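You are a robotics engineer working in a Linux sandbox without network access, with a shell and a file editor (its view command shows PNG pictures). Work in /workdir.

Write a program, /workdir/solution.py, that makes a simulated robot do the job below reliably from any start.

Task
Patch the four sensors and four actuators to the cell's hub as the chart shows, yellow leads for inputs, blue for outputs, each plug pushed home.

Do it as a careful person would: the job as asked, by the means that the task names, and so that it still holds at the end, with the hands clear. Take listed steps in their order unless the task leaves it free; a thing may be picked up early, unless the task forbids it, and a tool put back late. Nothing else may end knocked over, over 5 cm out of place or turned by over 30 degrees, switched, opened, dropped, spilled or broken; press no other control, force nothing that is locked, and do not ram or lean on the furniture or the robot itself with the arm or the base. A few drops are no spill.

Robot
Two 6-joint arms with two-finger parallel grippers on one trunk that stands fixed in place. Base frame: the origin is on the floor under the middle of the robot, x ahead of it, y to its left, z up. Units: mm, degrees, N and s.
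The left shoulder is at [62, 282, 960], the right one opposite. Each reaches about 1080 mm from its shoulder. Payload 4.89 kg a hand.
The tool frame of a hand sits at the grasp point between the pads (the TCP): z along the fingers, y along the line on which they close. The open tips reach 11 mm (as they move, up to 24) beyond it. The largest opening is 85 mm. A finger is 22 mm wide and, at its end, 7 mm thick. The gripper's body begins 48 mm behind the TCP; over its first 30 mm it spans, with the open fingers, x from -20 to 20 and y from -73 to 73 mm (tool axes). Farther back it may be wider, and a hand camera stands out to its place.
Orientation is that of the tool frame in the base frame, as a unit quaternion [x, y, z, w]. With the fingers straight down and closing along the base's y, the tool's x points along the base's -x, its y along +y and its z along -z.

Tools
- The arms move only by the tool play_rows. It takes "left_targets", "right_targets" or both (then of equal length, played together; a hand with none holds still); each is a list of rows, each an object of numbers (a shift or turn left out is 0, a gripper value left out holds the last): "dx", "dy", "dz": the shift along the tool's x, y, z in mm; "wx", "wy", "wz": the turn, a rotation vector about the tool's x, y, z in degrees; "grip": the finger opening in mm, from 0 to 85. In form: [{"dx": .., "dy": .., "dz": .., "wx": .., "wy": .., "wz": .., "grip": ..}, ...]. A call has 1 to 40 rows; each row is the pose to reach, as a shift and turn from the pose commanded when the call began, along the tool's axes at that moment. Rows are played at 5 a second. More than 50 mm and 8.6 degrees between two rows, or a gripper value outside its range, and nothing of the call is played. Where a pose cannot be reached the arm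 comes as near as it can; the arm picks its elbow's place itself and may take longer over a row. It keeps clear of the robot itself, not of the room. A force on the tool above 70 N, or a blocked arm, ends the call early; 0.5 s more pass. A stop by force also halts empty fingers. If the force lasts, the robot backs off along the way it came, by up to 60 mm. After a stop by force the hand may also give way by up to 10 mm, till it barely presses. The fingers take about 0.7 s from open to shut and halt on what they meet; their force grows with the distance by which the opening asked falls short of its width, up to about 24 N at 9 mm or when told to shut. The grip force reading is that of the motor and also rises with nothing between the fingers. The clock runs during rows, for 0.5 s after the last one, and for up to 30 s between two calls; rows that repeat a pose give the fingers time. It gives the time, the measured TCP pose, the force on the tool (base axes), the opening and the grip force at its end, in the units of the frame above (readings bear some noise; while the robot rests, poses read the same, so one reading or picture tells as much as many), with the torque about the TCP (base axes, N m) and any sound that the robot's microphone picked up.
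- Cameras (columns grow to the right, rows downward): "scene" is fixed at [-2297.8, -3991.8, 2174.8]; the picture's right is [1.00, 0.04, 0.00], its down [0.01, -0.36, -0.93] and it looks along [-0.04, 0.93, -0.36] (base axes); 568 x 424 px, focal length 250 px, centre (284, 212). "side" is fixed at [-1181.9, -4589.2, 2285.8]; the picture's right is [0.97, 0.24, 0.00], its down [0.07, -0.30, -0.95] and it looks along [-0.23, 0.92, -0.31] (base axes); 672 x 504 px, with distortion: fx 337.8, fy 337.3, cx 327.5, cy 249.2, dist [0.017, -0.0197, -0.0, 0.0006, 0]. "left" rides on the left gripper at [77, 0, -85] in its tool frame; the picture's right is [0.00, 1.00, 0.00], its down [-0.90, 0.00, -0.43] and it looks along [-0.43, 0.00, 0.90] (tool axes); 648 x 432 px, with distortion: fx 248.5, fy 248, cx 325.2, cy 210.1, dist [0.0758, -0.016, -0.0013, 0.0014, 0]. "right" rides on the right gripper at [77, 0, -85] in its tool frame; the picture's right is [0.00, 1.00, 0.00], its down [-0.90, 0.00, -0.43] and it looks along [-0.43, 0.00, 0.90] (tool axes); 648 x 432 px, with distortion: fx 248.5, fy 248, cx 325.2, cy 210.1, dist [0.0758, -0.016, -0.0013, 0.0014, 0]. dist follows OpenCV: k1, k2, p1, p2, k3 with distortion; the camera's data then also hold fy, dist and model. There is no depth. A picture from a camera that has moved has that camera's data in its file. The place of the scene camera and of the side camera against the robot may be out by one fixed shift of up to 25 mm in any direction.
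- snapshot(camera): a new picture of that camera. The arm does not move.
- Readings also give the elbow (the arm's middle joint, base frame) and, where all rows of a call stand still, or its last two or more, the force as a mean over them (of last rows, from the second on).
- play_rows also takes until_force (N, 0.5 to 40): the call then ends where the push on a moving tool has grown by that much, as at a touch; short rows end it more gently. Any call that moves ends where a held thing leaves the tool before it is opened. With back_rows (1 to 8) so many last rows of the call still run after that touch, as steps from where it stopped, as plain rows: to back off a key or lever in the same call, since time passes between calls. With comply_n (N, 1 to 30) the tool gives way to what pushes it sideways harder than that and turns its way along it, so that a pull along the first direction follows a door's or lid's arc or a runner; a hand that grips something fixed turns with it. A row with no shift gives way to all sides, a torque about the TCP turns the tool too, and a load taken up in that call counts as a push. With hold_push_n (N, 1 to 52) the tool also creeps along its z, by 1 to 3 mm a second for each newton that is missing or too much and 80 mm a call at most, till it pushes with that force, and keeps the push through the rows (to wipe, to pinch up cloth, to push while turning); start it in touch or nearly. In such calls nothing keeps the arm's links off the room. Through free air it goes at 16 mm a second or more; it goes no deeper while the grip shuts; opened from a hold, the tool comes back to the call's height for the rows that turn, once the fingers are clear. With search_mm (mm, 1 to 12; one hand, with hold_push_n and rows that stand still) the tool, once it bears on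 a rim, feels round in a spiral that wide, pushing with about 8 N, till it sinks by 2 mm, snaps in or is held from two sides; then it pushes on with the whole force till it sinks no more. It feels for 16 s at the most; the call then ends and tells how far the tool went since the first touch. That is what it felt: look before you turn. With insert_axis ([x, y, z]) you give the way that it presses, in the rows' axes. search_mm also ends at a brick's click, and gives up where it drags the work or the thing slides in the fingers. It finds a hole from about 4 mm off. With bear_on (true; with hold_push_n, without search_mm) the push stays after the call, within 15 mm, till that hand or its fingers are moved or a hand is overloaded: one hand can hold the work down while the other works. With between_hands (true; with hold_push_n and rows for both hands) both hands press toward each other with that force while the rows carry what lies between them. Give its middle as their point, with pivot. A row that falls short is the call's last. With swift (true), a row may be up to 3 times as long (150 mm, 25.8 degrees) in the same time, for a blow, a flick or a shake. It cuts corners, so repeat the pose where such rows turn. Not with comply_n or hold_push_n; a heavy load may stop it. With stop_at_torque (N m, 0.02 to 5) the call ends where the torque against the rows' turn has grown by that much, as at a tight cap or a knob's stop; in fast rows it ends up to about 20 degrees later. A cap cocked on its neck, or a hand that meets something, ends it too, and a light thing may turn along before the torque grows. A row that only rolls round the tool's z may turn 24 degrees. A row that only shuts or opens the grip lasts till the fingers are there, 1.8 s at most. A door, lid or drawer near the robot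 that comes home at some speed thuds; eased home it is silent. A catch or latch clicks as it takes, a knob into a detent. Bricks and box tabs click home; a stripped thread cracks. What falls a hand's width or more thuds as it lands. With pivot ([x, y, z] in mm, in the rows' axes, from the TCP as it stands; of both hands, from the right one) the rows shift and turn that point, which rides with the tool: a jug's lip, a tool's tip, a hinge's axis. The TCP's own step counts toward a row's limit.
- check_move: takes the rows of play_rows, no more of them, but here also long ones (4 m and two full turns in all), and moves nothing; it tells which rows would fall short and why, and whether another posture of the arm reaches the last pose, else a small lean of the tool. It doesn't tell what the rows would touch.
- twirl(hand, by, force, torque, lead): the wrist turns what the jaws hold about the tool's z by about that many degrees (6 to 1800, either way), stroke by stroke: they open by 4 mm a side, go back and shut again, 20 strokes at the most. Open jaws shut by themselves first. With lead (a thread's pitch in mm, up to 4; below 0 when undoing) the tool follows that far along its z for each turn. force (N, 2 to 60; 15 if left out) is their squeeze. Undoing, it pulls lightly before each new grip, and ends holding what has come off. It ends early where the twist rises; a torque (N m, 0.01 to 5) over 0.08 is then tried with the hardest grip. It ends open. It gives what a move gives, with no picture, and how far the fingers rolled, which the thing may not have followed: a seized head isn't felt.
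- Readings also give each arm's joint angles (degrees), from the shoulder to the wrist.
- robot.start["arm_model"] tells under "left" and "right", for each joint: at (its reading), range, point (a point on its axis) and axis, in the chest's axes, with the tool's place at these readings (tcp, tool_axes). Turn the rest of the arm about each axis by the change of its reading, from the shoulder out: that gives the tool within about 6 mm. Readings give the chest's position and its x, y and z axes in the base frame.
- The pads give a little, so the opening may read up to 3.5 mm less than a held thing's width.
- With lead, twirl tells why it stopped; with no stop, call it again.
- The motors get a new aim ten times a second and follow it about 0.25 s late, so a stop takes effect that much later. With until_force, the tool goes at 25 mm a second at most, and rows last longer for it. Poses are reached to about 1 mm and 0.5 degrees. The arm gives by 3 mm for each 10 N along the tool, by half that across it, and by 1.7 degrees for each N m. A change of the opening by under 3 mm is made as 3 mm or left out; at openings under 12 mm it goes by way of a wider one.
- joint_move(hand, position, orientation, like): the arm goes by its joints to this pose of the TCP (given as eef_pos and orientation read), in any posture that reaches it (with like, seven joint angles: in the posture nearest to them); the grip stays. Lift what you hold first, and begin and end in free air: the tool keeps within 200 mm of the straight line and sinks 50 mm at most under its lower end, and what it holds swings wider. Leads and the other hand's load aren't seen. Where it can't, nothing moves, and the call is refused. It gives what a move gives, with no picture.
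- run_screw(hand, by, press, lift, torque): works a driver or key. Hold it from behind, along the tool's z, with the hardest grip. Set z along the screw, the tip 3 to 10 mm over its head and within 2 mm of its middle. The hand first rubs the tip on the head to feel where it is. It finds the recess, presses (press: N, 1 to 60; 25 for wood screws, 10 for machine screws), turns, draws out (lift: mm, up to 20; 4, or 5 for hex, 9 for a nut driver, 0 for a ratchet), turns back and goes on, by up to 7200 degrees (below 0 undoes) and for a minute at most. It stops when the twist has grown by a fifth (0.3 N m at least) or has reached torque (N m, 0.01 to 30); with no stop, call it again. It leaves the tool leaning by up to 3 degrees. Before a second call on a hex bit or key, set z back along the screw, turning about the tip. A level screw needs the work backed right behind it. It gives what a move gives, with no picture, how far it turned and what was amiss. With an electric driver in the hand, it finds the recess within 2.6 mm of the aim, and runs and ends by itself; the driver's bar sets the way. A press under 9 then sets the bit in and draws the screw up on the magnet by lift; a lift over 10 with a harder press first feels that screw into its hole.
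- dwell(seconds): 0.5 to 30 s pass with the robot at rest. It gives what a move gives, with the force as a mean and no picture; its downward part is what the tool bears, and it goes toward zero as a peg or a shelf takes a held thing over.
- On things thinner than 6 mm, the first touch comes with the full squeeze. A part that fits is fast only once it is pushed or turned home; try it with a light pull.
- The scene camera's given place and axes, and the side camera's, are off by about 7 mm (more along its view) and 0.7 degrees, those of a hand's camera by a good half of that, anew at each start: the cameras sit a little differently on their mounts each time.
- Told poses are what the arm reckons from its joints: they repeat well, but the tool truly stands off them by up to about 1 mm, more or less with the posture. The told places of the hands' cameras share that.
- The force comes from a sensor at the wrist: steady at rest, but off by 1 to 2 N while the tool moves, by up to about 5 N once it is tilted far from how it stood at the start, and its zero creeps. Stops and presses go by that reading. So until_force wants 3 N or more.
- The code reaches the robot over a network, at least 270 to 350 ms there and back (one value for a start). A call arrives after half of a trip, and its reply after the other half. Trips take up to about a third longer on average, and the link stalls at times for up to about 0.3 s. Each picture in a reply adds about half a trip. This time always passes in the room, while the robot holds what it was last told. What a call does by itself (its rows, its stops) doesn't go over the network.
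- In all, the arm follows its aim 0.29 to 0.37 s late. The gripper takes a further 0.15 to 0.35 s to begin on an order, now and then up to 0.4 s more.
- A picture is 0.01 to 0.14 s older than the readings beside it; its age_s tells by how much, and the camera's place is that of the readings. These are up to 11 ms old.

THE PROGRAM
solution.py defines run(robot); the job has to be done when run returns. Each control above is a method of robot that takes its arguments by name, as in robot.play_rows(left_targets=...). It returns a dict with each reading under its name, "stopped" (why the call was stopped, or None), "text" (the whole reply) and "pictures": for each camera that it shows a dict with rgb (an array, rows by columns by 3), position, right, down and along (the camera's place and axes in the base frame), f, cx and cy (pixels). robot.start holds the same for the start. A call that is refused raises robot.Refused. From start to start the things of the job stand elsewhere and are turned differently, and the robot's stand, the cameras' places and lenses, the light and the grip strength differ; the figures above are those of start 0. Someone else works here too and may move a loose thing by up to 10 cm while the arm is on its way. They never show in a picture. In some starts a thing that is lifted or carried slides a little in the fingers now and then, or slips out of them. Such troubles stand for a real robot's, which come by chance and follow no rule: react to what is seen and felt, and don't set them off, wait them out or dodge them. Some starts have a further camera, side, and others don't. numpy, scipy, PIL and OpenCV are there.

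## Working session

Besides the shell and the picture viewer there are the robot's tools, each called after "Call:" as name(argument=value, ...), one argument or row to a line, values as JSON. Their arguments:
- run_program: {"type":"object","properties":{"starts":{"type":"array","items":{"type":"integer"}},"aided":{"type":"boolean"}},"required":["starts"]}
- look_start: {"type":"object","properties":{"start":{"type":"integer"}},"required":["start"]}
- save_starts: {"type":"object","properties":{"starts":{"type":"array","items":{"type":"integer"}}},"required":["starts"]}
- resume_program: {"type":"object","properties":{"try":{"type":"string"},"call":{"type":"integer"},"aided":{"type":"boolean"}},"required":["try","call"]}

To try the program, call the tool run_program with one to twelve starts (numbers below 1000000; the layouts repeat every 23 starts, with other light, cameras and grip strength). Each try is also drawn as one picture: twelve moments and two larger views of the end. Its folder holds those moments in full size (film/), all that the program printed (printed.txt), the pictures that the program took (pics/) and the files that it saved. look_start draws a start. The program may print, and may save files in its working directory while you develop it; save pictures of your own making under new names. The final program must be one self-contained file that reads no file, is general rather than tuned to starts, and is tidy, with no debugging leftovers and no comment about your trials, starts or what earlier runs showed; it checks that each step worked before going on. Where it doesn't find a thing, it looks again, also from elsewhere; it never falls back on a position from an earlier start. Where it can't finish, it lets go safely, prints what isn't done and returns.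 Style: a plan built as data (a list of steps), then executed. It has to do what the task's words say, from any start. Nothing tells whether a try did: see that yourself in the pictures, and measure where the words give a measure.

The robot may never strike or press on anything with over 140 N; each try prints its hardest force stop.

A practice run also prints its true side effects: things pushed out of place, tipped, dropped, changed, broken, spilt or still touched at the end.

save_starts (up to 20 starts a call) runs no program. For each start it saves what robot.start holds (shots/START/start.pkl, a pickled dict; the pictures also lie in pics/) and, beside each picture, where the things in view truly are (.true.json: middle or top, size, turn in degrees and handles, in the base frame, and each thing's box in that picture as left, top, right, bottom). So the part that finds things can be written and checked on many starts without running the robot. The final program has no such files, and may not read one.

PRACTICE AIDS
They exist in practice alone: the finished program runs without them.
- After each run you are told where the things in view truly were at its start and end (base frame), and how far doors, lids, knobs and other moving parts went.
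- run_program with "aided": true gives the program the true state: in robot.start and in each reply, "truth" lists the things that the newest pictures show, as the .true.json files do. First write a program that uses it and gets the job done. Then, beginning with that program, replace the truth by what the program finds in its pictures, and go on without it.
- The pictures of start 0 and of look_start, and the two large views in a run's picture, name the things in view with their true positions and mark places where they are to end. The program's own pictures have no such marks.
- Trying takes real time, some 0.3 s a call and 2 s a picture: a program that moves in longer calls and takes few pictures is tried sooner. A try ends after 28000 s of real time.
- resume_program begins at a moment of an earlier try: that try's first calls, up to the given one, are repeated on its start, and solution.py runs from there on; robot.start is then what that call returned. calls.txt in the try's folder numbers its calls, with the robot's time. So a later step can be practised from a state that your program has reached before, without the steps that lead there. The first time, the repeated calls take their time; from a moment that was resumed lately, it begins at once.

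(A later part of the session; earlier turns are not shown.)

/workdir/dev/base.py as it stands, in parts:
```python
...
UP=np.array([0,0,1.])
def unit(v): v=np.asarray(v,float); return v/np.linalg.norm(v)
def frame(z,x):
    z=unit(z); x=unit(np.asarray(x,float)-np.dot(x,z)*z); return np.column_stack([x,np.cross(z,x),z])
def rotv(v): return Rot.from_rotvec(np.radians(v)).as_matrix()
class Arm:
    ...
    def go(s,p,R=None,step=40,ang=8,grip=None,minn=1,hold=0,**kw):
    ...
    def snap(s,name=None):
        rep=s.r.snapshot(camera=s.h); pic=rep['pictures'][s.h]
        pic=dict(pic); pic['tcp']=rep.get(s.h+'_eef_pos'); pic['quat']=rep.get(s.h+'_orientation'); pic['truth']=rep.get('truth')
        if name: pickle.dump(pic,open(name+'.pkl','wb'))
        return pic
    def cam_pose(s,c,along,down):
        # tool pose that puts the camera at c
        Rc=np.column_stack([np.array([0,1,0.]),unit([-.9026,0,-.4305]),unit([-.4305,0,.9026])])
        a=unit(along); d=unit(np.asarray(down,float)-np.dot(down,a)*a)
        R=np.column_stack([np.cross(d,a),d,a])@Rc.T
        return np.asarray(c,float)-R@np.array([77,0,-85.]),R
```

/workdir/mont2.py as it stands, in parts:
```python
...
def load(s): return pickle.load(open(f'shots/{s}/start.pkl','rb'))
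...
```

View /workdir/runs/003_start0/film.png

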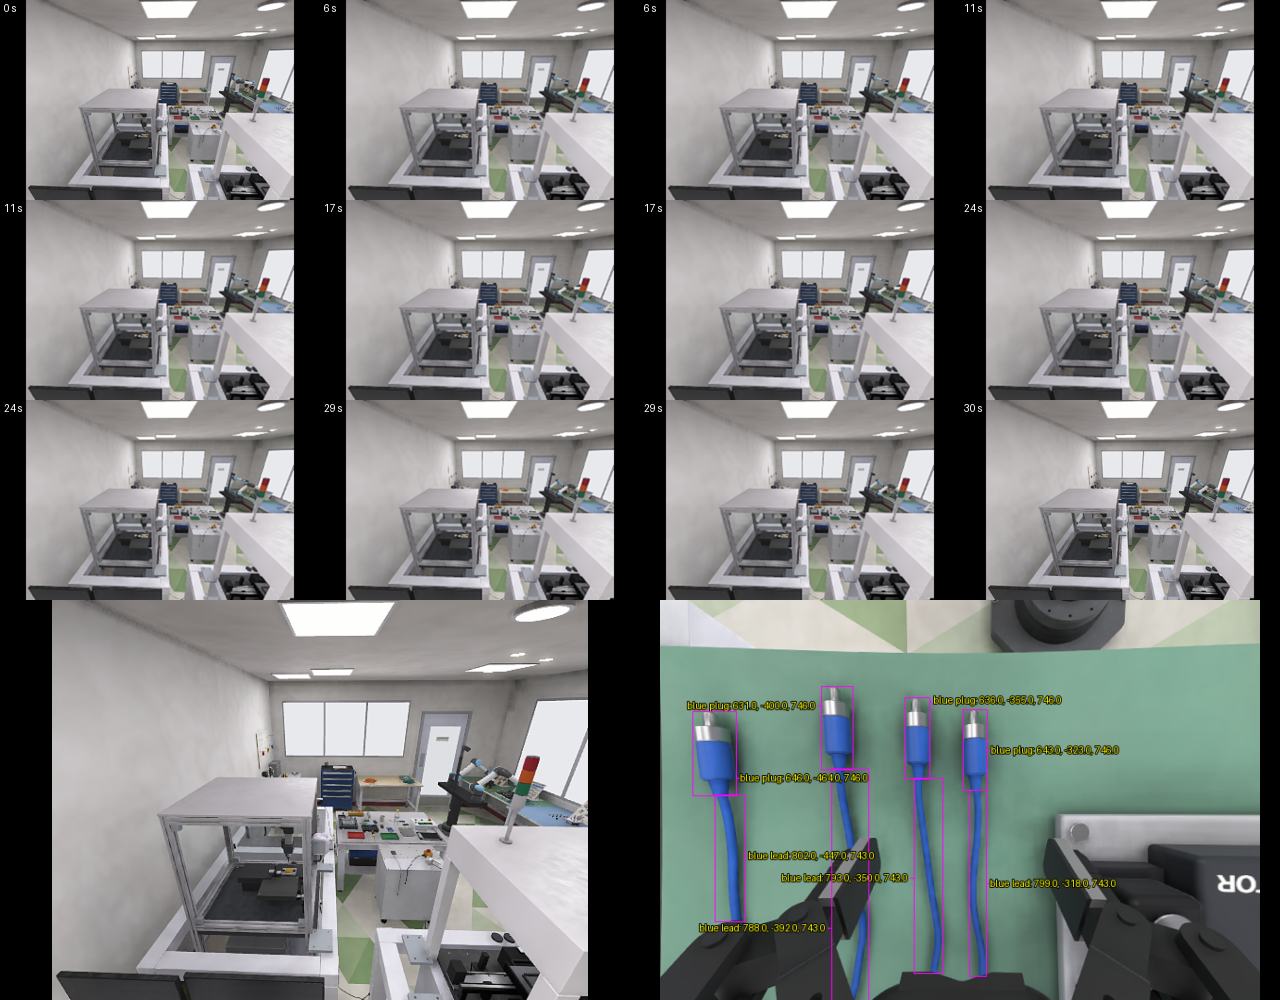

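```bash
cd /workdir; cat > dev/show.py <<'E'
import sys,pickle,cv2,numpy as np
# usage: show.py out scale cols rot files...
out=sys.argv[1]; sc=float(sys.argv[2]); cols=int(sys.argv[3]); rot=int(sys.argv[4]); ims=[]
for f in sys.argv[5:]:
    crop=None
    if '@' in f: f,c=f.split('@'); crop=list(map(int,c.split(',')))
    im=pickle.load(open(f,'rb'))['rgb'][...,::-1] if f.endswith('.pkl') else cv2.imread(f)
    if crop: im=im[crop[1]:crop[3],crop[0]:crop[2]]
    if rot: im=im[::-1,::-1]
    im=cv2.resize(np.ascontiguousarray(im),None,fx=sc,fy=sc,interpolation=cv2.INTER_CUBIC if sc>=1 else cv2.INTER_AREA)
    cv2.putText(im,f.split('/')[-1][:-4],(3,14),0,.5,(0,0,255),1); ims.append(im)
h=max(i.shape[0] for i in ims); w=max(i.shape[1] for i in ims)
ims=[np.pad(i,((0,h-i.shape[0]),(0,w-i.shape[1]),(0,0))) for i in ims]
while len(ims)%cols: ims.append(ims[0]*0)
cv2.imwrite('/workdir/view/'+out+'.png',np.vstack([np.hstack(ims[i:i+cols]) for i in range(0,len(ims),cols)]))
E
cd runs/003_start0; python3 ../../dev/show.py v 1.2 2 1 a0.pkl b5.pkl c0.pkl c1.pkl; python3 ../../dev/show.py w 4 2 0 d1.pkl@250,100,400,260 d0.pkl@200,80,350,240
```

```text
(no output)
```

View /workdir/view/v.png

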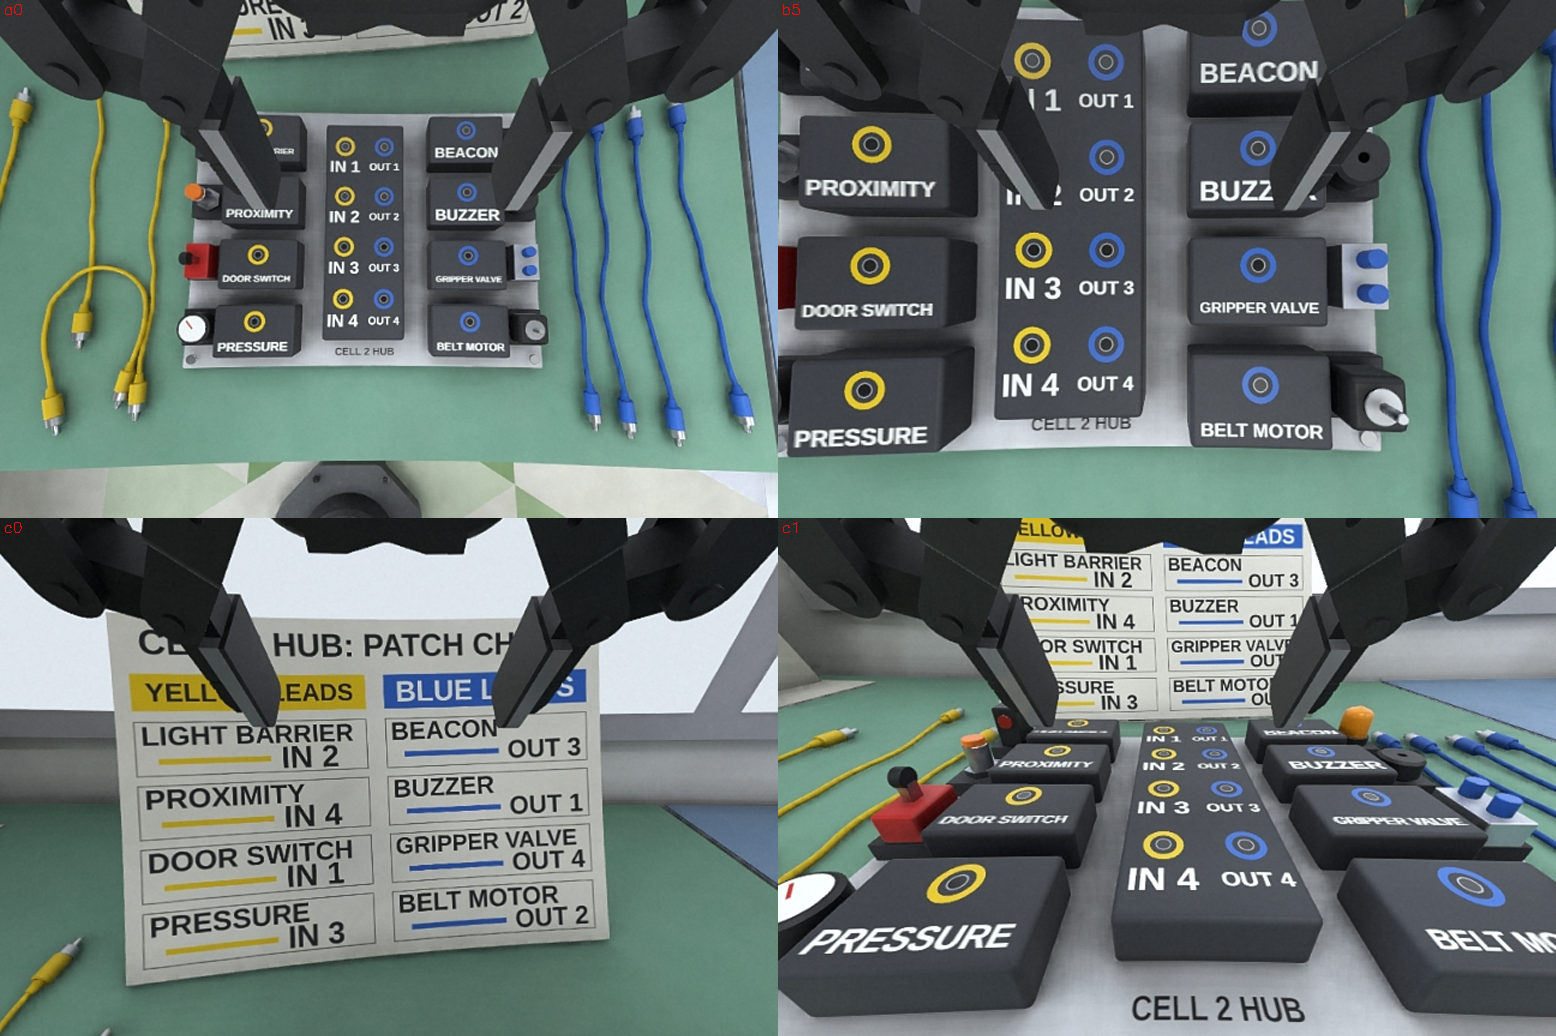

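View /workdir/view/w.png

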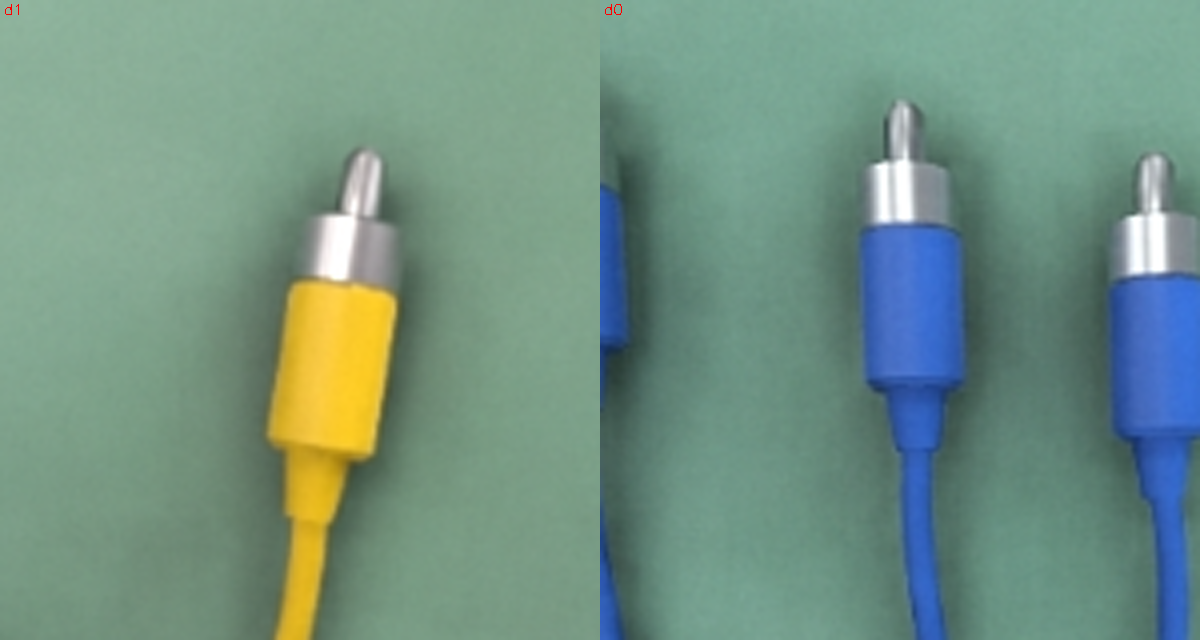

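```bash
cd /workdir; cat > dev/cam.py <<'E'
import numpy as np, cv2, pickle
def K(p): return np.array([[p['f'],0,p['cx']],[0,p.get('fy',p['f']),p['cy']],[0,0,1.]])
def Rc(p): return np.column_stack([p['right'],p['down'],p['along']])
def proj(p,X):
    X=np.asarray(X,float); c=(X.reshape(-1,3)-p['position'])@Rc(p)
    x=c[:,0]/c[:,2]; y=c[:,1]/c[:,2]; k1,k2,p1,p2,k3=p.get('dist',np.zeros(5)); r2=x*x+y*y
    g=1+k1*r2+k2*r2**2+k3*r2**3
    u=x*g+2*p1*x*y+p2*(r2+2*x*x); v=y*g+p1*(r2+2*y*y)+2*p2*x*y
    o=np.stack([p['f']*u+p['cx'],p.get('fy',p['f'])*v+p['cy']],-1); o[(c[:,2]<1)|(r2>4)]=-1e4
    return o.reshape(X.shape[:-1]+(2,))
def ray(p,uv):
    uv=np.asarray(uv,float).reshape(-1,1,2); n=cv2.undistortPointsIter(uv,K(p),np.asarray(p.get('dist',np.zeros(5)),float),None,None,(3,30,1e-8)).reshape(-1,2)
    d=np.c_[n,np.ones(len(n))]@Rc(p).T; return d/np.linalg.norm(d,axis=1,keepdims=True)
def onz(p,uv,z):
    d=ray(p,uv); return p['position']+d*((z-p['position'][2])/d[:,2])[:,None]
def tri(ps,uvs):
    A=np.zeros((3,3)); b=np.zeros(3)
    for p,uv in zip(ps,uvs):
        d=ray(p,uv)[0]; M=np.eye(3)-np.outer(d,d); A+=M; b+=M@p['position']
    return np.linalg.solve(A,b)
def ortho(p,x0,x1,y0,y1,z,res=.5):
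    xs=np.arange(x1,x0,-res); ys=np.arange(y1,y0,-res); X,Y=np.meshgrid(xs,ys,indexing='ij')
    uv=proj(p,np.stack([X,Y,X*0+z],-1)).astype(np.float32)
    return cv2.remap(p['rgb'],uv[...,0],uv[...,1],cv2.INTER_CUBIC)
def ld(f): return pickle.load(open(f,'rb'))
E
cd dev; python3 - <<'E'
from cam import *
d='../runs/003_start0/'
a,b,c=ld(d+'a0.pkl'),ld(d+'b5.pkl'),ld(d+'c1.pkl')
def uv(x,y,ox,oy): return [647-((x-ox+.5)/1.2-.5),431-((y-oy+.5)/1.2-.5)]
pts={'IN1':[(345,147),(1032,60),(1162,730)],'IN2':[(345,196),None,(1162,753)],'IN3':[(344,246),(1033,249),(1162,788)],'IN4':[(343,298),(1031,344),(1162,844)],
'OUT1':[(384,147),(1106,62),(1208,731)],'OUT4':[(383,299),(1106,344),(1246,845)],'PRES':[(254,321),(864,390),(956,883)],'DOOR':[(257,254),(870,265),(1024,796)],'PROX':[None,(871,144),(1057,749)],
'BELT':[(469,322),(1260,385),(1470,886)],'GRIP':[(468,255),(1258,265),(1371,796)],'BUZZ':[(467,192),(1258,148),(1321,750)],'BEAC':[(466,130),(1259,28),None],
'lever':[(185,258),None,(903,777)],'beacon':[None,None,None],'valve':[(531,271),(1373,294),(1505,802)],'prox':[(193,191),None,(974,739)]}
for k,v in pts.items():
    ps=[];u=[]
    for p,q,o in zip((a,b,c),v,((0,0),(778,0),(778,518))):
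        if q: ps.append(p);u.append(uv(*q,*o))
    if len(ps)>1:
        X=tri(ps,u); print(k,X.round(1),[np.round(proj(p,X)-q,1) for p,q in zip(ps,u)])
print(a['position'],b['position'],c['position'])
im=np.hstack([ortho(a,660,1000,-320,130,783,.6),ortho(b,660,1000,-320,130,783,.6)])
cv2.imwrite('../view/v.png',im[...,::-1])
c0=ld(d+'c0.pkl')
for n,q0,q1 in [('in3',(338,935),(1124,700))]:
    print(tri([c0,c],[uv(*q0,0,518),uv(*q1,778,518)]))
print(onz(c0,[uv(128,985,0,518),uv(608,938,0,518)],740))
print(tri([c0,c],[uv(335,755,0,518),uv(1129,581,778,518)]),tri([c0,c],[uv(573,748,0,518),uv(1294,581,778,518)]))
E
```

```text
IN1 [906.9 -69.6 778.4] [array([0.4, 0.7]), array([ 1. , -0.9]), array([-1. , -0.3])]
IN2 [854.5 -69.7 779.4] [array([0.8, 0.1]), array([-1. , -0.2])]
IN3 [803.5 -69.7 778.4] [array([0.4, 0.2]), array([ 0.3, -0.2]), array([-0.8, -0.2])]
IN4 [751.6 -69.7 778.3] [array([0.4, 0.1]), array([-0.1, -0.2]), array([-0.6, -0.1])]
OUT1 [ 906.7 -110.7  778.2] [array([-0.5,  0.1]), array([-0.4, -0.9]), array([0.8, 0.3])]
OUT4 [ 750.8 -110.   778.6] [array([-0.4,  0.3]), array([ 0.4, -0.6]), array([ 0.4, -0.2])]
PRES [729.6  14.9 778.1] [array([ 0.2, -0. ]), array([ 0.6, -0.2]), array([-1.2, -0.2])]
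DOOR [795.1  14.8 778. ] [array([-0.3,  0.1]), array([ 0.8, -0.1]), array([ 0.1, -0.2])]
PROX [859.7  13.8 779.8] [array([1.7, 0.4]), array([-0.6, -0.5])]
BELT [ 729.1 -193.7  778.5] [array([-0.4,  0.3]), array([ 0.4, -0.8]), array([ 0.8, -0.1])]
GRIP [ 794.4 -194.   779. ] [array([-0.1,  0. ]), array([-0. , -0.1]), array([0.2, 0. ])]
BUZZ [ 858.7 -193.8  779.9] [array([0.1, 0.2]), array([ 0.2, -0.3]), array([-0.3, -0. ])]
BEAC [ 923.2 -193.9  779.8] [array([-0.1, -0. ]), array([ 0.1, -0. ])]
lever [788.7  71.5 795.1] [array([ 0., -0.]), array([-0.1,  0. ])]
valve [ 778.8 -250.4  785.6] [array([0.8, 0.6]), array([-1.2, -0.7]), array([-0.9, -0.4])]
prox [853.5  70.7 790.8] [array([-0.1,  0. ]), array([0.2, 0.1])]
[ 754.4 -112.8 1074.4] [ 789.9 -143.4  944.7] [640.8 -70.3 879.3]
[1039.54382233  -23.24864238  769.89119047]
[[1020.90000517  142.52623413  740.        ]
 [1060.16075771 -282.7894451   740.        ]]
[1126.88446987  -24.22146833  901.63527582] [1143.80440484 -247.0250471   900.79731789]
```

View /workdir/view/v.png

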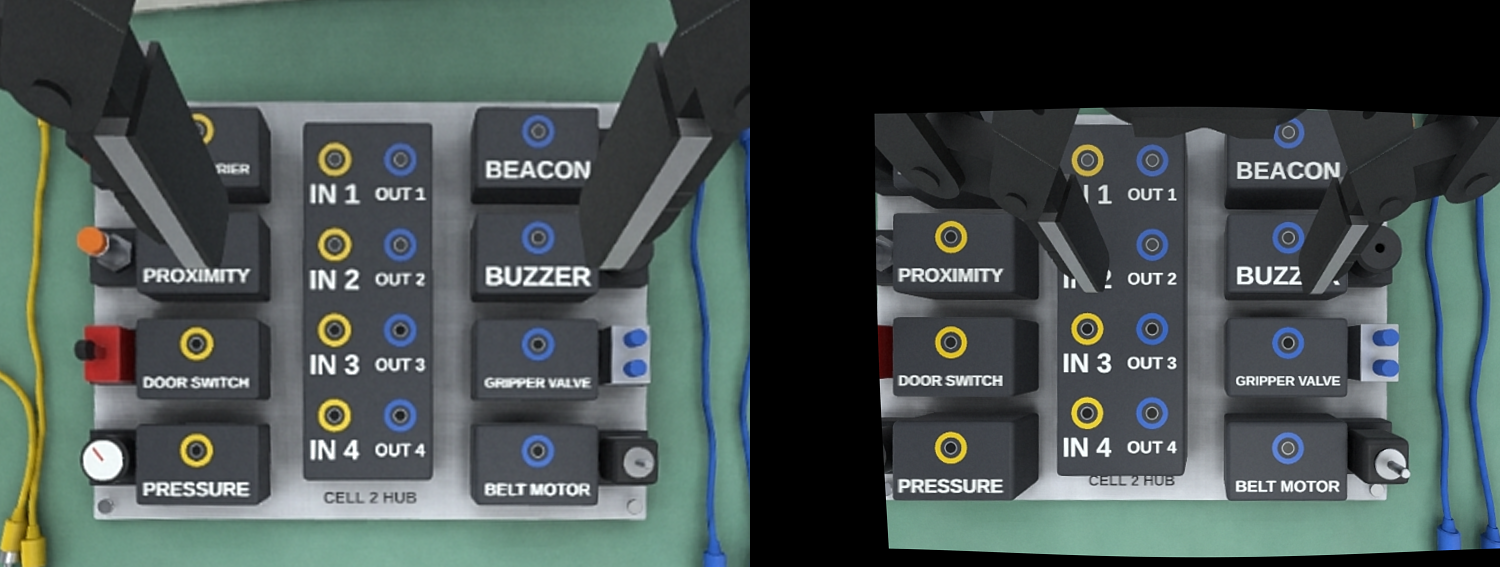

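```bash
cd /workdir; cat > dev/e2.py <<'E'
def run(robot):
    L=Arm(robot,'left'); R=Arm(robot,'right')
    D=frame([0,0,-1],[-1,0,0])
    L.go([620,200,950],D,grip=26)
    p,M=R.cam_pose([600,-130,1030],[0,1,-.1],[0,0,1]); R.go(p,M); print(R.last['text'])
    for i,(yaw,g) in enumerate([(0,26),(90,26),(90,13),(90,85),(-90,26),(45,26)]):
        L.go([620,200,950],rotv([0,0,yaw])@D,grip=g,hold=5); pic=R.snap()
        pic['L']=(L.last['left_eef_pos'],L.last['left_orientation'],L.last['left_joint angles'],L.last['left_grip_width']); pickle.dump(pic,open(f'h{i}.pkl','wb'))
        L.snap(f'g{i}')
    L.go([620,200,950],D,grip=0,hold=5); L.snap('g6')
    for i,(yaw,g) in enumerate([(0,26),(90,26),(90,13)]):
        L.go([600,90,1000],rotv([0,0,yaw])@D,grip=g,hold=5); pic=R.snap()
        pic['L']=(L.last['left_eef_pos'],L.last['left_orientation'],L.last['left_joint angles'],L.last['left_grip_width']); pickle.dump(pic,open(f'k{i}.pkl','wb'))
E
cat dev/base.py dev/e2.py > solution.py
```

```text
(no output)
```

Call:
run_program(
  starts=[0],
)

```text
start 0: the program ran to its end; ended at 50 s after 28 calls; force stops 0; side effects: none; picture: runs/004_start0/film.png
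truly, at the start (base frame, mm): yellow lead middle [809.0, 137.0, 743.0]; yellow plug middle [652.0, 137.0, 746.0], turned -89.0 degrees; yellow lead middle [880.0, 202.0, 743.0]; yellow plug middle [723.0, 197.0, 746.0], turned -91.0 degrees; yellow plug middle [1036.0, 207.0, 746.0], turned -91.0 degrees; yellow lead middle [735.0, 188.0, 745.0]; yellow plug middle [641.0, 213.0, 747.0], turned -75.0 degrees; yellow plug middle [665.0, 150.0, 746.0], turned 78.0 degrees; yellow lead middle [802.0, 302.0, 743.0]; yellow plug middle [647.0, 328.0, 746.0], turned -99.0 degrees; yellow plug middle [957.0, 279.0, 746.0], turned -99.0 degrees; blue lead middle [799.0, -318.0, 743.0]; blue plug middle [643.0, -323.0, 746.0], turned -88.0 degrees; blue plug middle [956.0, -314.0, 746.0], turned -88.0 degrees; blue lead middle [793.0, -350.0, 743.0]; blue plug middle [636.0, -355.0, 746.0], turned -88.0 degrees
truly, at the end (base frame, mm): yellow lead middle [809.0, 137.0, 743.0]; yellow plug middle [652.0, 137.0, 746.0], turned -89.0 degrees; yellow lead middle [880.0, 202.0, 743.0]; yellow plug middle [723.0, 197.0, 746.0], turned -91.0 degrees; yellow plug middle [1036.0, 207.0, 746.0], turned -91.0 degrees; yellow lead middle [735.0, 188.0, 745.0]; yellow plug middle [641.0, 213.0, 747.0], turned -75.0 degrees; yellow plug middle [665.0, 150.0, 746.0], turned 78.0 degrees; yellow lead middle [802.0, 302.0, 743.0]; yellow plug middle [647.0, 328.0, 746.0], turned -99.0 degrees; yellow plug middle [957.0, 279.0, 746.0], turned -99.0 degrees; blue lead middle [799.0, -318.0, 743.0]; blue plug middle [956.0, -314.0, 746.0], turned -88.0 degrees; blue plug middle [950.0, -346.0, 746.0], turned -88.0 degrees
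truly, parts that move: brown spares box lid flap turns from 90 (shut) to 0 (open) degrees: 0 at the start, 0 to 0 on the way, 0 at the end; brown spares box right lid wing turns from 90 (shut) to 0 (open) degrees: 0 at the start, 0 to 0 on the way, 0 at the end; brown spares box lid turns from 90 (shut) to 0 (open) degrees: 0 at the start, 0 to 0 on the way, 0 at the end
left go [620 200 950] -> [620.  200.  950.4] stop None F [0.4, 0.4, 0.6] w 26.0 t 1.7 q [8.6, 18.4, 0.0, 97.5, 115.8, 90.0, 8.6] [] 0.7
right go [ 600.   -17.4 1051.8] -> [ 600.6  -17.6 1051.9] stop None F [-0.5, 1.8, -0.9] w 85.1 t 5.2 q [6.4, 17.4, 0.0, 104.7, 133.2, 31.7, -77.2] [] 1.3
time_s: 5.2
left_eef_pos: [620.0, 200.2, 950.5]
left_orientation: [0.0, 1.0, -0.001, -0.001]
left_contact_force: [0.5, 0.4, 0.5]
left_torque: [-0.06, 0.06, 0.0]
left_grip_width: 26.0
left_grip_force: 0.0
left_joint angles: [8.5, 18.4, 0.0, 97.5, 115.8, 89.9, 8.6]
left_elbow: [191.0, 393.1, 1363.0]
right_eef_pos: [600.6, -17.6, 1051.9]
right_orientation: [-0.615, 0.616, 0.346, 0.35]
right_contact_force: [-0.5, 1.8, -0.9]
right_torque: [-0.05, -0.02, -0.05]
right_grip_width: 85.1
right_grip_force: 0.0
right_joint angles: [6.4, 17.4, 0.0, 104.7, 133.2, 31.7, -77.2]
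right_elbow: [184.9, -398.9, 1366.0]
right joints allow a turn about the tool's z of: [250.0, -90.0]
chest position: [-0.1, 0.3, 960.0]
chest axes: [[1.0, 0.0001, 0.0], [-0.0001, 1.0, -0.0001], [0.0, 0.0001, 1.0]]
left go [620 200 950] -> [620.1 199.9 950.3] stop None F [0.4, 0.3, 0.3] w 26.0 t 7.4 q [8.5, 18.4, 0.0, 97.5, 115.8, 89.9, 8.6] [] 1.0
left go [620 200 950] -> [620.2 200.  950.4] stop None F [0.0, 0.4, 0.6] w 26.0 t 12.7 q [8.5, 18.4, 0.0, 97.5, 115.9, 89.9, 98.5] [] 1.6
left go [620 200 950] -> [620.2 199.9 950.4] stop None F [-0.2, 0.3, 0.9] w 12.9 t 16.3 q [8.5, 18.4, 0.0, 97.5, 115.9, 89.9, 98.5] [] 1.0
left go [620 200 950] -> [620.2 200.  950.4] stop None F [0.1, 0.2, 0.6] w 84.9 t 20.4 q [8.5, 18.4, 0.0, 97.5, 115.9, 89.9, 98.5] [] 1.2
left go [620 200 950] -> [620.1 200.  950.4] stop None F [0.1, 0.3, 0.6] w 26.5 t 27.9 q [8.6, 18.3, 0.0, 97.7, 116.2, 90.1, -81.4] [] 2.4
left go [620 200 950] -> [620.  200.1 950.4] stop None F [-0.1, 0.7, 0.3] w 26.5 t 34.2 q [8.6, 18.5, 0.0, 97.3, 115.5, 90.1, 53.3] [] 2.2
left go [620 200 950] -> [620.1 200.1 950.5] stop None F [-0.6, 0.4, 0.7] w 0.0 t 38.4 q [8.6, 18.4, 0.0, 97.5, 115.9, 90.1, 8.8] [] 1.4
left go [ 600   90 1000] -> [ 599.9   90.  1000.2] stop None F [0.2, 0.9, 0.1] w 26.0 t 41.6 q [19.2, 19.9, 0.0, 87.5, 107.4, 90.1, 19.4] [] 1.2
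left go [ 600   90 1000] -> [ 600.1   90.  1000.3] stop None F [0.1, 0.3, -0.1] w 26.0 t 46.5 q [19.2, 20.0, 0.0, 87.3, 107.1, 90.0, 109.1] [] 1.7
left go [ 600   90 1000] -> [ 600.1   90.  1000.3] stop None F [0.2, 0.3, 0.0] w 12.9 t 49.7 q [19.2, 20.0, 0.0, 87.3, 107.1, 90.0, 109.1] [] 1.2
```

```bash
cd /workdir/dev; python3 - <<'E'
from cam import *
from scipy.spatial.transform import Rotation as Rot
d='../runs/004_start0/'
def view(f,ax):
    p=ld(d+f+'.pkl'); t=np.array(p['L'][0]); R=Rot.from_quat(p['L'][1]).as_matrix()
    res=.55; a=np.arange(-130,130,res); z=np.arange(-260,40,res); Z,A=np.meshgrid(z,a,indexing='ij')
    X=t+Z[...,None]*R[:,2]+A[...,None]*R[:,ax]
    uv=proj(p,X).astype(np.float32); im=cv2.remap(p['rgb'],uv[...,0],uv[...,1],cv2.INTER_CUBIC)
    im=(255*(im/255.)**.55).astype(np.uint8)
    for v in range(-120,130,20):
        c=int((v+130)/res); cv2.line(im,(c,im.shape[0]-8),(c,im.shape[0]),(255,0,0)); cv2.putText(im,str(v),(c-12,im.shape[0]-10),0,.33,(255,0,0))
        for w in range(-240,40,20): cv2.circle(im,(c,int((w+260)/res)),1,(255,0,0),-1)
    for w in range(-240,40,20): cv2.putText(im,str(w),(0,int((w+260)/res)+3),0,.35,(255,0,0))
    return im
im=np.vstack([np.hstack([view('h0',0),view('h1',1),view('h3',1)]),np.hstack([view('k0',0),view('k1',1),view('k2',1)])])
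cv2.imwrite('../view/v.png',im[...,::-1])
E
```

```text
(no output)
```

View /workdir/view/v.png

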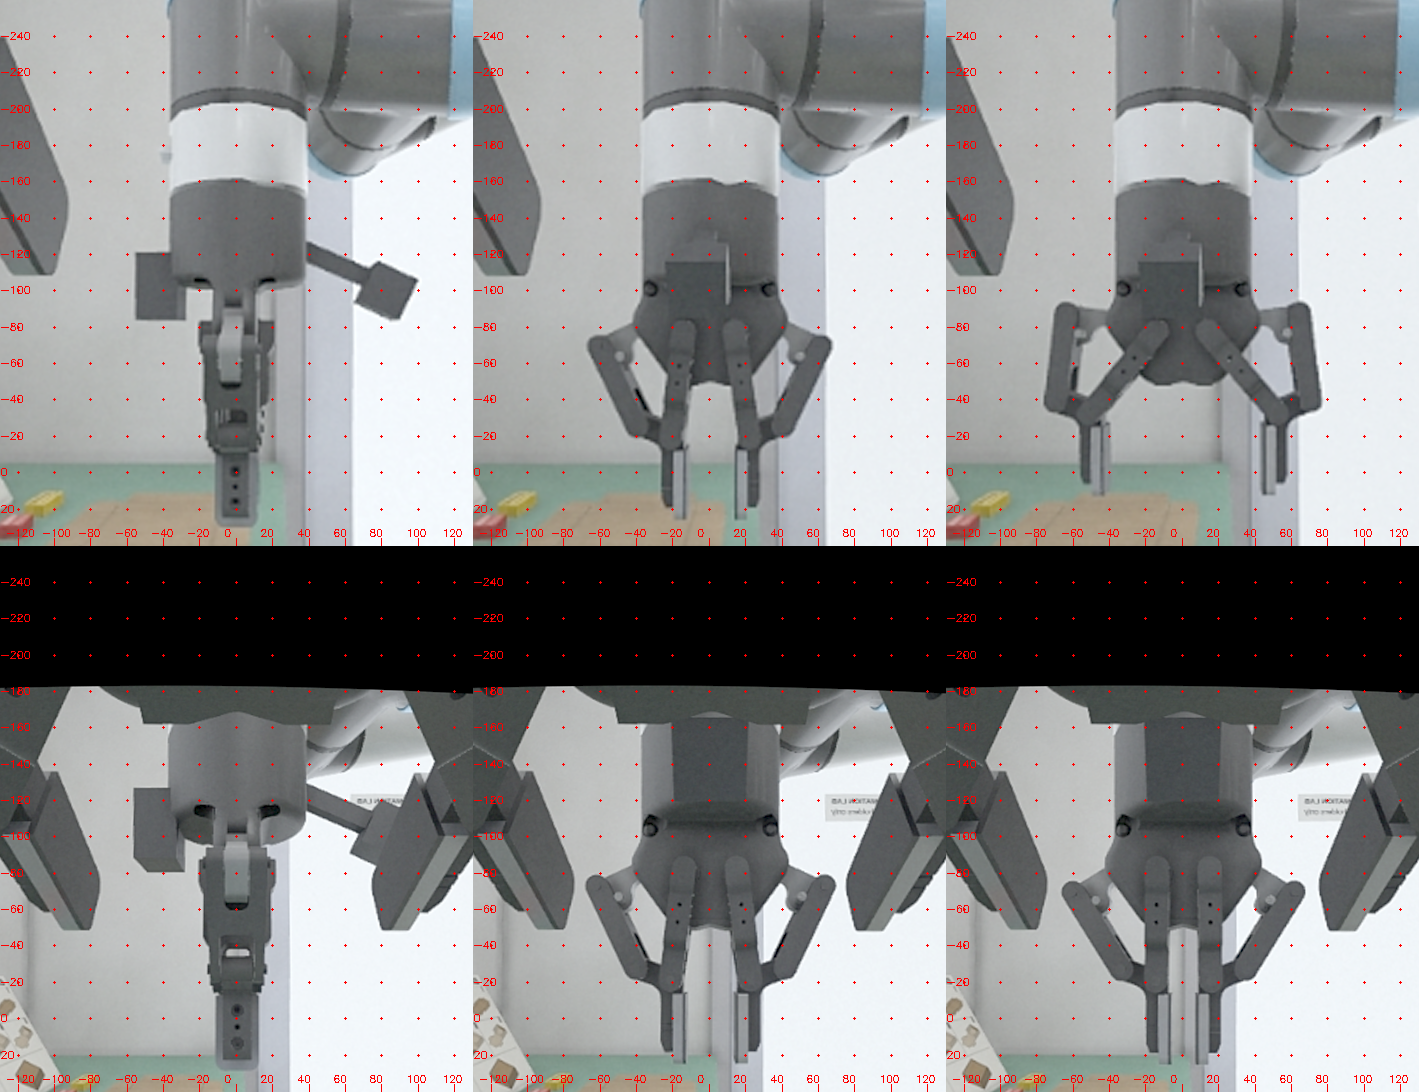

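```bash
cd /workdir; cat > dev/e3.py <<'E'
def run(robot):
    L=Arm(robot,'left'); R=Arm(robot,'right')
    a=np.radians(50); d=unit([-310,49,0])
    M=frame(-np.cos(a)*UP+np.sin(a)*d, d)
    G=np.array([-6.5,0,20.])
    c=np.array([647,328,746.])-6*d
    p,Mr=R.cam_pose([640,60,900],[0,1,-.35],[0,0,1]); R.go(p+[0,-100,100],Mr); R.go(p,Mr)
    L.go(c-M@G+[0,0,60],M,grip=28); L.snap('a0')
    L.go(c-M@G+[0,0,8],M); L.go(c-M@G+[0,0,-5],M,until_force=4,step=3); print(L.last['text'])
    L.snap('a1'); R.snap('a2')
    L.go(L.p+[0,0,1.5]); L.go(L.p,grip=0,hold=5); L.snap('a3'); R.snap('a4')
    L.go(L.p+[0,0,100],step=20); L.snap('a5'); R.snap('a6')
    M2=frame(-np.sin(a)*UP-np.cos(a)*d,d)
    L.go([700,300,1000],M,step=20); 
    p,Mr=R.cam_pose([700,0,980],[0,1,0],[0,0,1]); R.go(p,Mr); R.snap('b0')
    L.go([700,300,1130],M,step=20); 
    for i in range(4): R.snap(f'b{i+1}')
    robot.dwell(seconds=3); R.snap('b5')
    L.go([700,300,1130],M2,step=20); R.snap('b6'); robot.dwell(seconds=3); R.snap('b7'); L.snap('b8')
    p,Mr=R.cam_pose([730,-200,900],[0,1,-.35],[0,0,1]); R.go(p,Mr)
    M3=frame(-np.sin(a)*UP-np.cos(a)*np.array([0,1,0]),[0,1,0])
    J=np.array([729.6,14.9,778.5])
    L.go([729,250,1130],M3); L.go([729,220,1000],M3,step=20); L.go(J+[0,0,60]-M3@G,M3,step=20); L.snap('c0'); R.snap('c1')
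    L.go(J+[0,0,36]-M3@G,M3,step=10); L.snap('c2'); R.snap('c3')
E
cat dev/base.py dev/e3.py > solution.py
```

```text
(no output)
```

Call:
run_program(
  starts=[0],
  aided=true,
)

```text
start 0: the program ran to its end; ended at 56 s after 39 calls; force stops 0; side effects: io yellow a is still touched; picture: runs/005_start0/film.png
truly, at the start (base frame, mm): yellow lead middle [809.0, 137.0, 743.0]; yellow plug middle [652.0, 137.0, 746.0], turned -89.0 degrees; yellow lead middle [880.0, 202.0, 743.0]; yellow plug middle [723.0, 197.0, 746.0], turned -91.0 degrees; yellow plug middle [1036.0, 207.0, 746.0], turned -91.0 degrees; yellow lead middle [735.0, 188.0, 745.0]; yellow plug middle [641.0, 213.0, 747.0], turned -75.0 degrees; yellow plug middle [665.0, 150.0, 746.0], turned 78.0 degrees; yellow lead middle [802.0, 302.0, 743.0]; yellow plug middle [647.0, 328.0, 746.0], turned -99.0 degrees; yellow plug middle [957.0, 279.0, 746.0], turned -99.0 degrees; blue lead middle [799.0, -318.0, 743.0]; blue plug middle [643.0, -323.0, 746.0], turned -88.0 degrees; blue plug middle [956.0, -314.0, 746.0], turned -88.0 degrees; blue lead middle [793.0, -350.0, 743.0]; blue plug middle [636.0, -355.0, 746.0], turned -88.0 degrees
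truly, at the end (base frame, mm): yellow lead middle [809.0, 136.0, 743.0]; yellow plug middle [652.0, 136.0, 746.0], turned -89.0 degrees; yellow lead middle [880.0, 203.0, 743.0]; yellow plug middle [1036.0, 207.0, 746.0], turned -91.0 degrees; yellow lead middle [735.0, 189.0, 745.0]; yellow plug middle [641.0, 213.0, 747.0], turned -75.0 degrees; yellow plug middle [665.0, 150.0, 746.0], turned 80.0 degrees; yellow lead middle [736.0, 40.0, 793.0]; yellow plug middle [730.0, 15.0, 808.0], turned 170.0 degrees; blue plug middle [643.0, -323.0, 746.0], turned -88.0 degrees; blue plug middle [636.0, -355.0, 746.0], turned -88.0 degrees; blue plug middle [631.0, -400.0, 746.0], turned -88.0 degrees; blue plug middle [944.0, -387.0, 746.0], turned -88.0 degrees; blue plug middle [958.0, -431.0, 746.0], turned -84.0 degrees; patch chart middle [1132.0, -62.0, 873.0], turned -85.0 degrees; brown spares box lid flap middle [770.0, 445.0, 741.0], turned to 0.0 degrees (shut 90.0, open 0.0)
truly, parts that move: brown spares box lid flap turns from 90 (shut) to 0 (open) degrees: 0 at the start, 0 to 0 on the way, 0 at the end; brown spares box right lid wing turns from 90 (shut) to 0 (open) degrees: 0 at the start, 0 to 0 on the way, 0 at the end; brown spares box lid turns from 90 (shut) to 0 (open) degrees: 0 at the start, 0 to 0 on the way, 0 at the end; brown spares box right back ear turns from 90 (shut) to 0 (open) degrees: 0 at the start, 0 to 0 on the way, 0 at the end; brown spares box back wall turns from 90 (shut) to 0 (open) degrees: -0 at the start, -0 to -0 on the way, -0 at the end; brown spares box right side turns from 90 (shut) to 0 (open) degrees: -0 at the start, -0 to -0 on the way, -0 at the end; brown spares box left lid wing turns from 90 (shut) to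 0 (open) degrees: 0 at the start, 0 to 0 on the way, 0 at the end
[663.9 325.3 764.7] stop None F [0.4, 1.4, -0.4] w 12.9 t 16.2 q [-0.7, 60.3, 0.0, 56.1, 66.9, 97.4, -6.4] [] 1.5
left go [664.  325.  865.1] -> [664.1 325.1 865.3] stop None F [1.0, 0.6, -1.1] w 12.9 t 19.3 q [-0.7, 54.2, 0.0, 52.4, 57.1, 97.4, -6.4] [] 2.3
left go [ 700  300 1000] -> [ 699.9  299.8 1000.3] stop None F [1.1, 1.6, -0.6] w 12.9 t 22.8 q [1.0, 62.2, 0.0, 16.9, 29.4, 95.8, -5.0] [] 2.6
right go [ 700.   109.9 1012.9] -> [ 699.7  109.7 1013.5] stop None F [-0.5, 2.3, -0.3] w 85.1 t 24.6 q [15.1, 41.1, 0.0, 81.3, 151.2, 29.7, -57.6] [] 1.8
left go [ 700  300 1130] -> [ 698.6  300.5 1028.1] stop None F [0.6, 1.2, -0.8] w 12.9 t 26.5 q [0.9, 67.4, 0.0, 2.2, 19.8, 95.9, -5.1] [] 1.5
time_s: 26.5
left_eef_pos: [698.6, 300.5, 1028.1]
left_orientation: [0.069, 0.904, 0.031, -0.421]
left_contact_force: [0.6, 1.2, -0.8]
left_torque: [-0.1, 0.1, 0.15]
left_grip_width: 12.9
left_grip_force: 23.7
left_joint angles: [0.9, 67.4, 0.0, 2.2, 19.8, 95.9, -5.1]
left_elbow: [452.0, 407.1, 1123.2]
left hand out of reach, approached as far as the arm can: row 2 (row 2: joint 3 at its end (1 is at the shoulder); short by 9.0 mm and 0.0 degrees)
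right_eef_pos: [699.6, 110.1, 1013.4]
right_orientation: [-0.597, 0.6, 0.376, 0.378]
right_contact_force: [-0.3, 2.2, -0.5]
right_torque: [-0.09, 0.02, -0.01]
right_grip_width: 85.1
right_grip_force: 0.0
right_joint angles: [15.1, 41.2, 0.0, 81.3, 151.5, 29.6, -57.4]
right_elbow: [328.1, -340.2, 1279.8]
left joints allow a turn about the tool's z of: [170.0, -180.0]
chest position: [-0.1, 0.2, 960.0]
chest axes: [[1.0, 0.0, 0.0], [0.0, 1.0, 0.0], [0.0, 0.0, 1.0]]
left go [ 700  300 1130] -> [ 700.5  299.7 1130.1] stop None F [-0.6, -0.8, 0.5] w 12.9 t 36.1 q [-4.5, 4.2, 0.0, 105.5, 148.9, 81.4, -10.7] [] 3.4
right go [730.  -85.4 894.8] -> [729.  -85.5 896. ] stop None F [0.0, 2.3, -1.4] w 85.1 t 43.5 q [2.4, 37.8, 0.0, 88.9, 129.3, 44.6, -86.3] [] 1.9
left go [ 729  250 1130] -> [ 728.5  249.2 1130. ] stop None F [-0.3, 0.0, 1.1] w 12.9 t 46.6 q [-10.2, 22.9, 0.0, 70.1, 84.5, 51.0, -103.3] [] 3.1
left go [ 729  220 1000] -> [729.4 219.4 999.8] stop None F [-0.1, -0.2, 0.9] w 12.9 t 49.0 q [-7.6, 27.0, 0.0, 84.2, 104.9, 50.6, -99.9] [] 3.0
left go [729.6  32.7 849.6] -> [729.4  33.4 848.9] stop None F [0.0, 0.2, 1.0] w 12.9 t 52.6 q [8.2, 43.3, 0.0, 85.6, 135.6, 50.7, -79.4] [] 5.6
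left go [729.6  32.7 825.6] -> [729.6  32.7 824.7] stop None F [0.0, -0.6, 1.5] w 12.9 t 55.1 q [8.2, 45.4, 0.0, 86.0, 138.1, 50.7, -79.3] [] 2.8
```

```bash
cd /workdir/runs/005_start0; grep -E ' go |stop' printed.txt | head -9 | cut -c1-200; python3 ../../dev/show.py v .8 3 1 a1.pkl a2.pkl a5.pkl a6.pkl b0.pkl b2.pkl b5.pkl b6.pkl b7.pkl c1.pkl c2.pkl c3.pkl
```

```text
right go [640.   74.6 994.8] -> [639.9  74.2 995.2] stop None F [0.2, 1.2, -0.8] w 85.1 t 3.5 q [17.5, 29.8, 0.0, 89.3, 136.0, 47.7, -65.9] [] 1.5
right go [640.  174.6 894.8] -> [640.2 174.8 894.9] stop None F [0.0, 1.6, -0.9] w 85.1 t 5.3 q [25.4, 44.8, 0.0, 82.0, 150.2, 50.4, -56.0] [] 0.8
left go [663.9 325.3 823.8] -> [663.8 324.9 824.5] stop None F [0.5, 1.1, -0.5] w 28.1 t 7.6 q [-0.7, 56.3, 0.0, 54.5, 61.3, 97.4, -6.4] [] 1.4
left go [663.9 325.3 771.8] -> [663.8 325.  771.6] stop None F [0.6, 1.3, 0.0] w 28.1 t 9.5 q [-0.7, 59.8, 0.0, 55.9, 66.1, 97.4, -6.4] [] 0.7
left go [663.9 325.3 758.8] -> [664.  325.  763.6] stop stopped in row 5 (left hand): the force on the tool changed by as much as was asked; the commanded pose now lies on the row's line, as far along
stopped in row 5 (left hand): the force on the tool changed by as much as was asked; the commanded pose now lies on the row's line, as far along as the tool got
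stopped in row 5 (left hand): the force on the tool changed by as much as was asked; the commanded pose now lies on the row's line, as far along as the tool got
left go [664.  325.  765.1] -> [663.9 325.2 764.7] stop None F [0.6, 1.3, -0.5] w 28.1 t 13.6 q [-0.7, 60.3, 0.0, 56.1, 66.9, 97.4, -6.4] [] 0.7
left go [664.  325.  765.1] -> [663.9 325.3 764.7] stop None F [0.4, 1.4, -0.4] w 12.9 t 16.2 q [-0.7, 60.3, 0.0, 56.1, 66.9, 97.4, -6.4] [] 1.5
```

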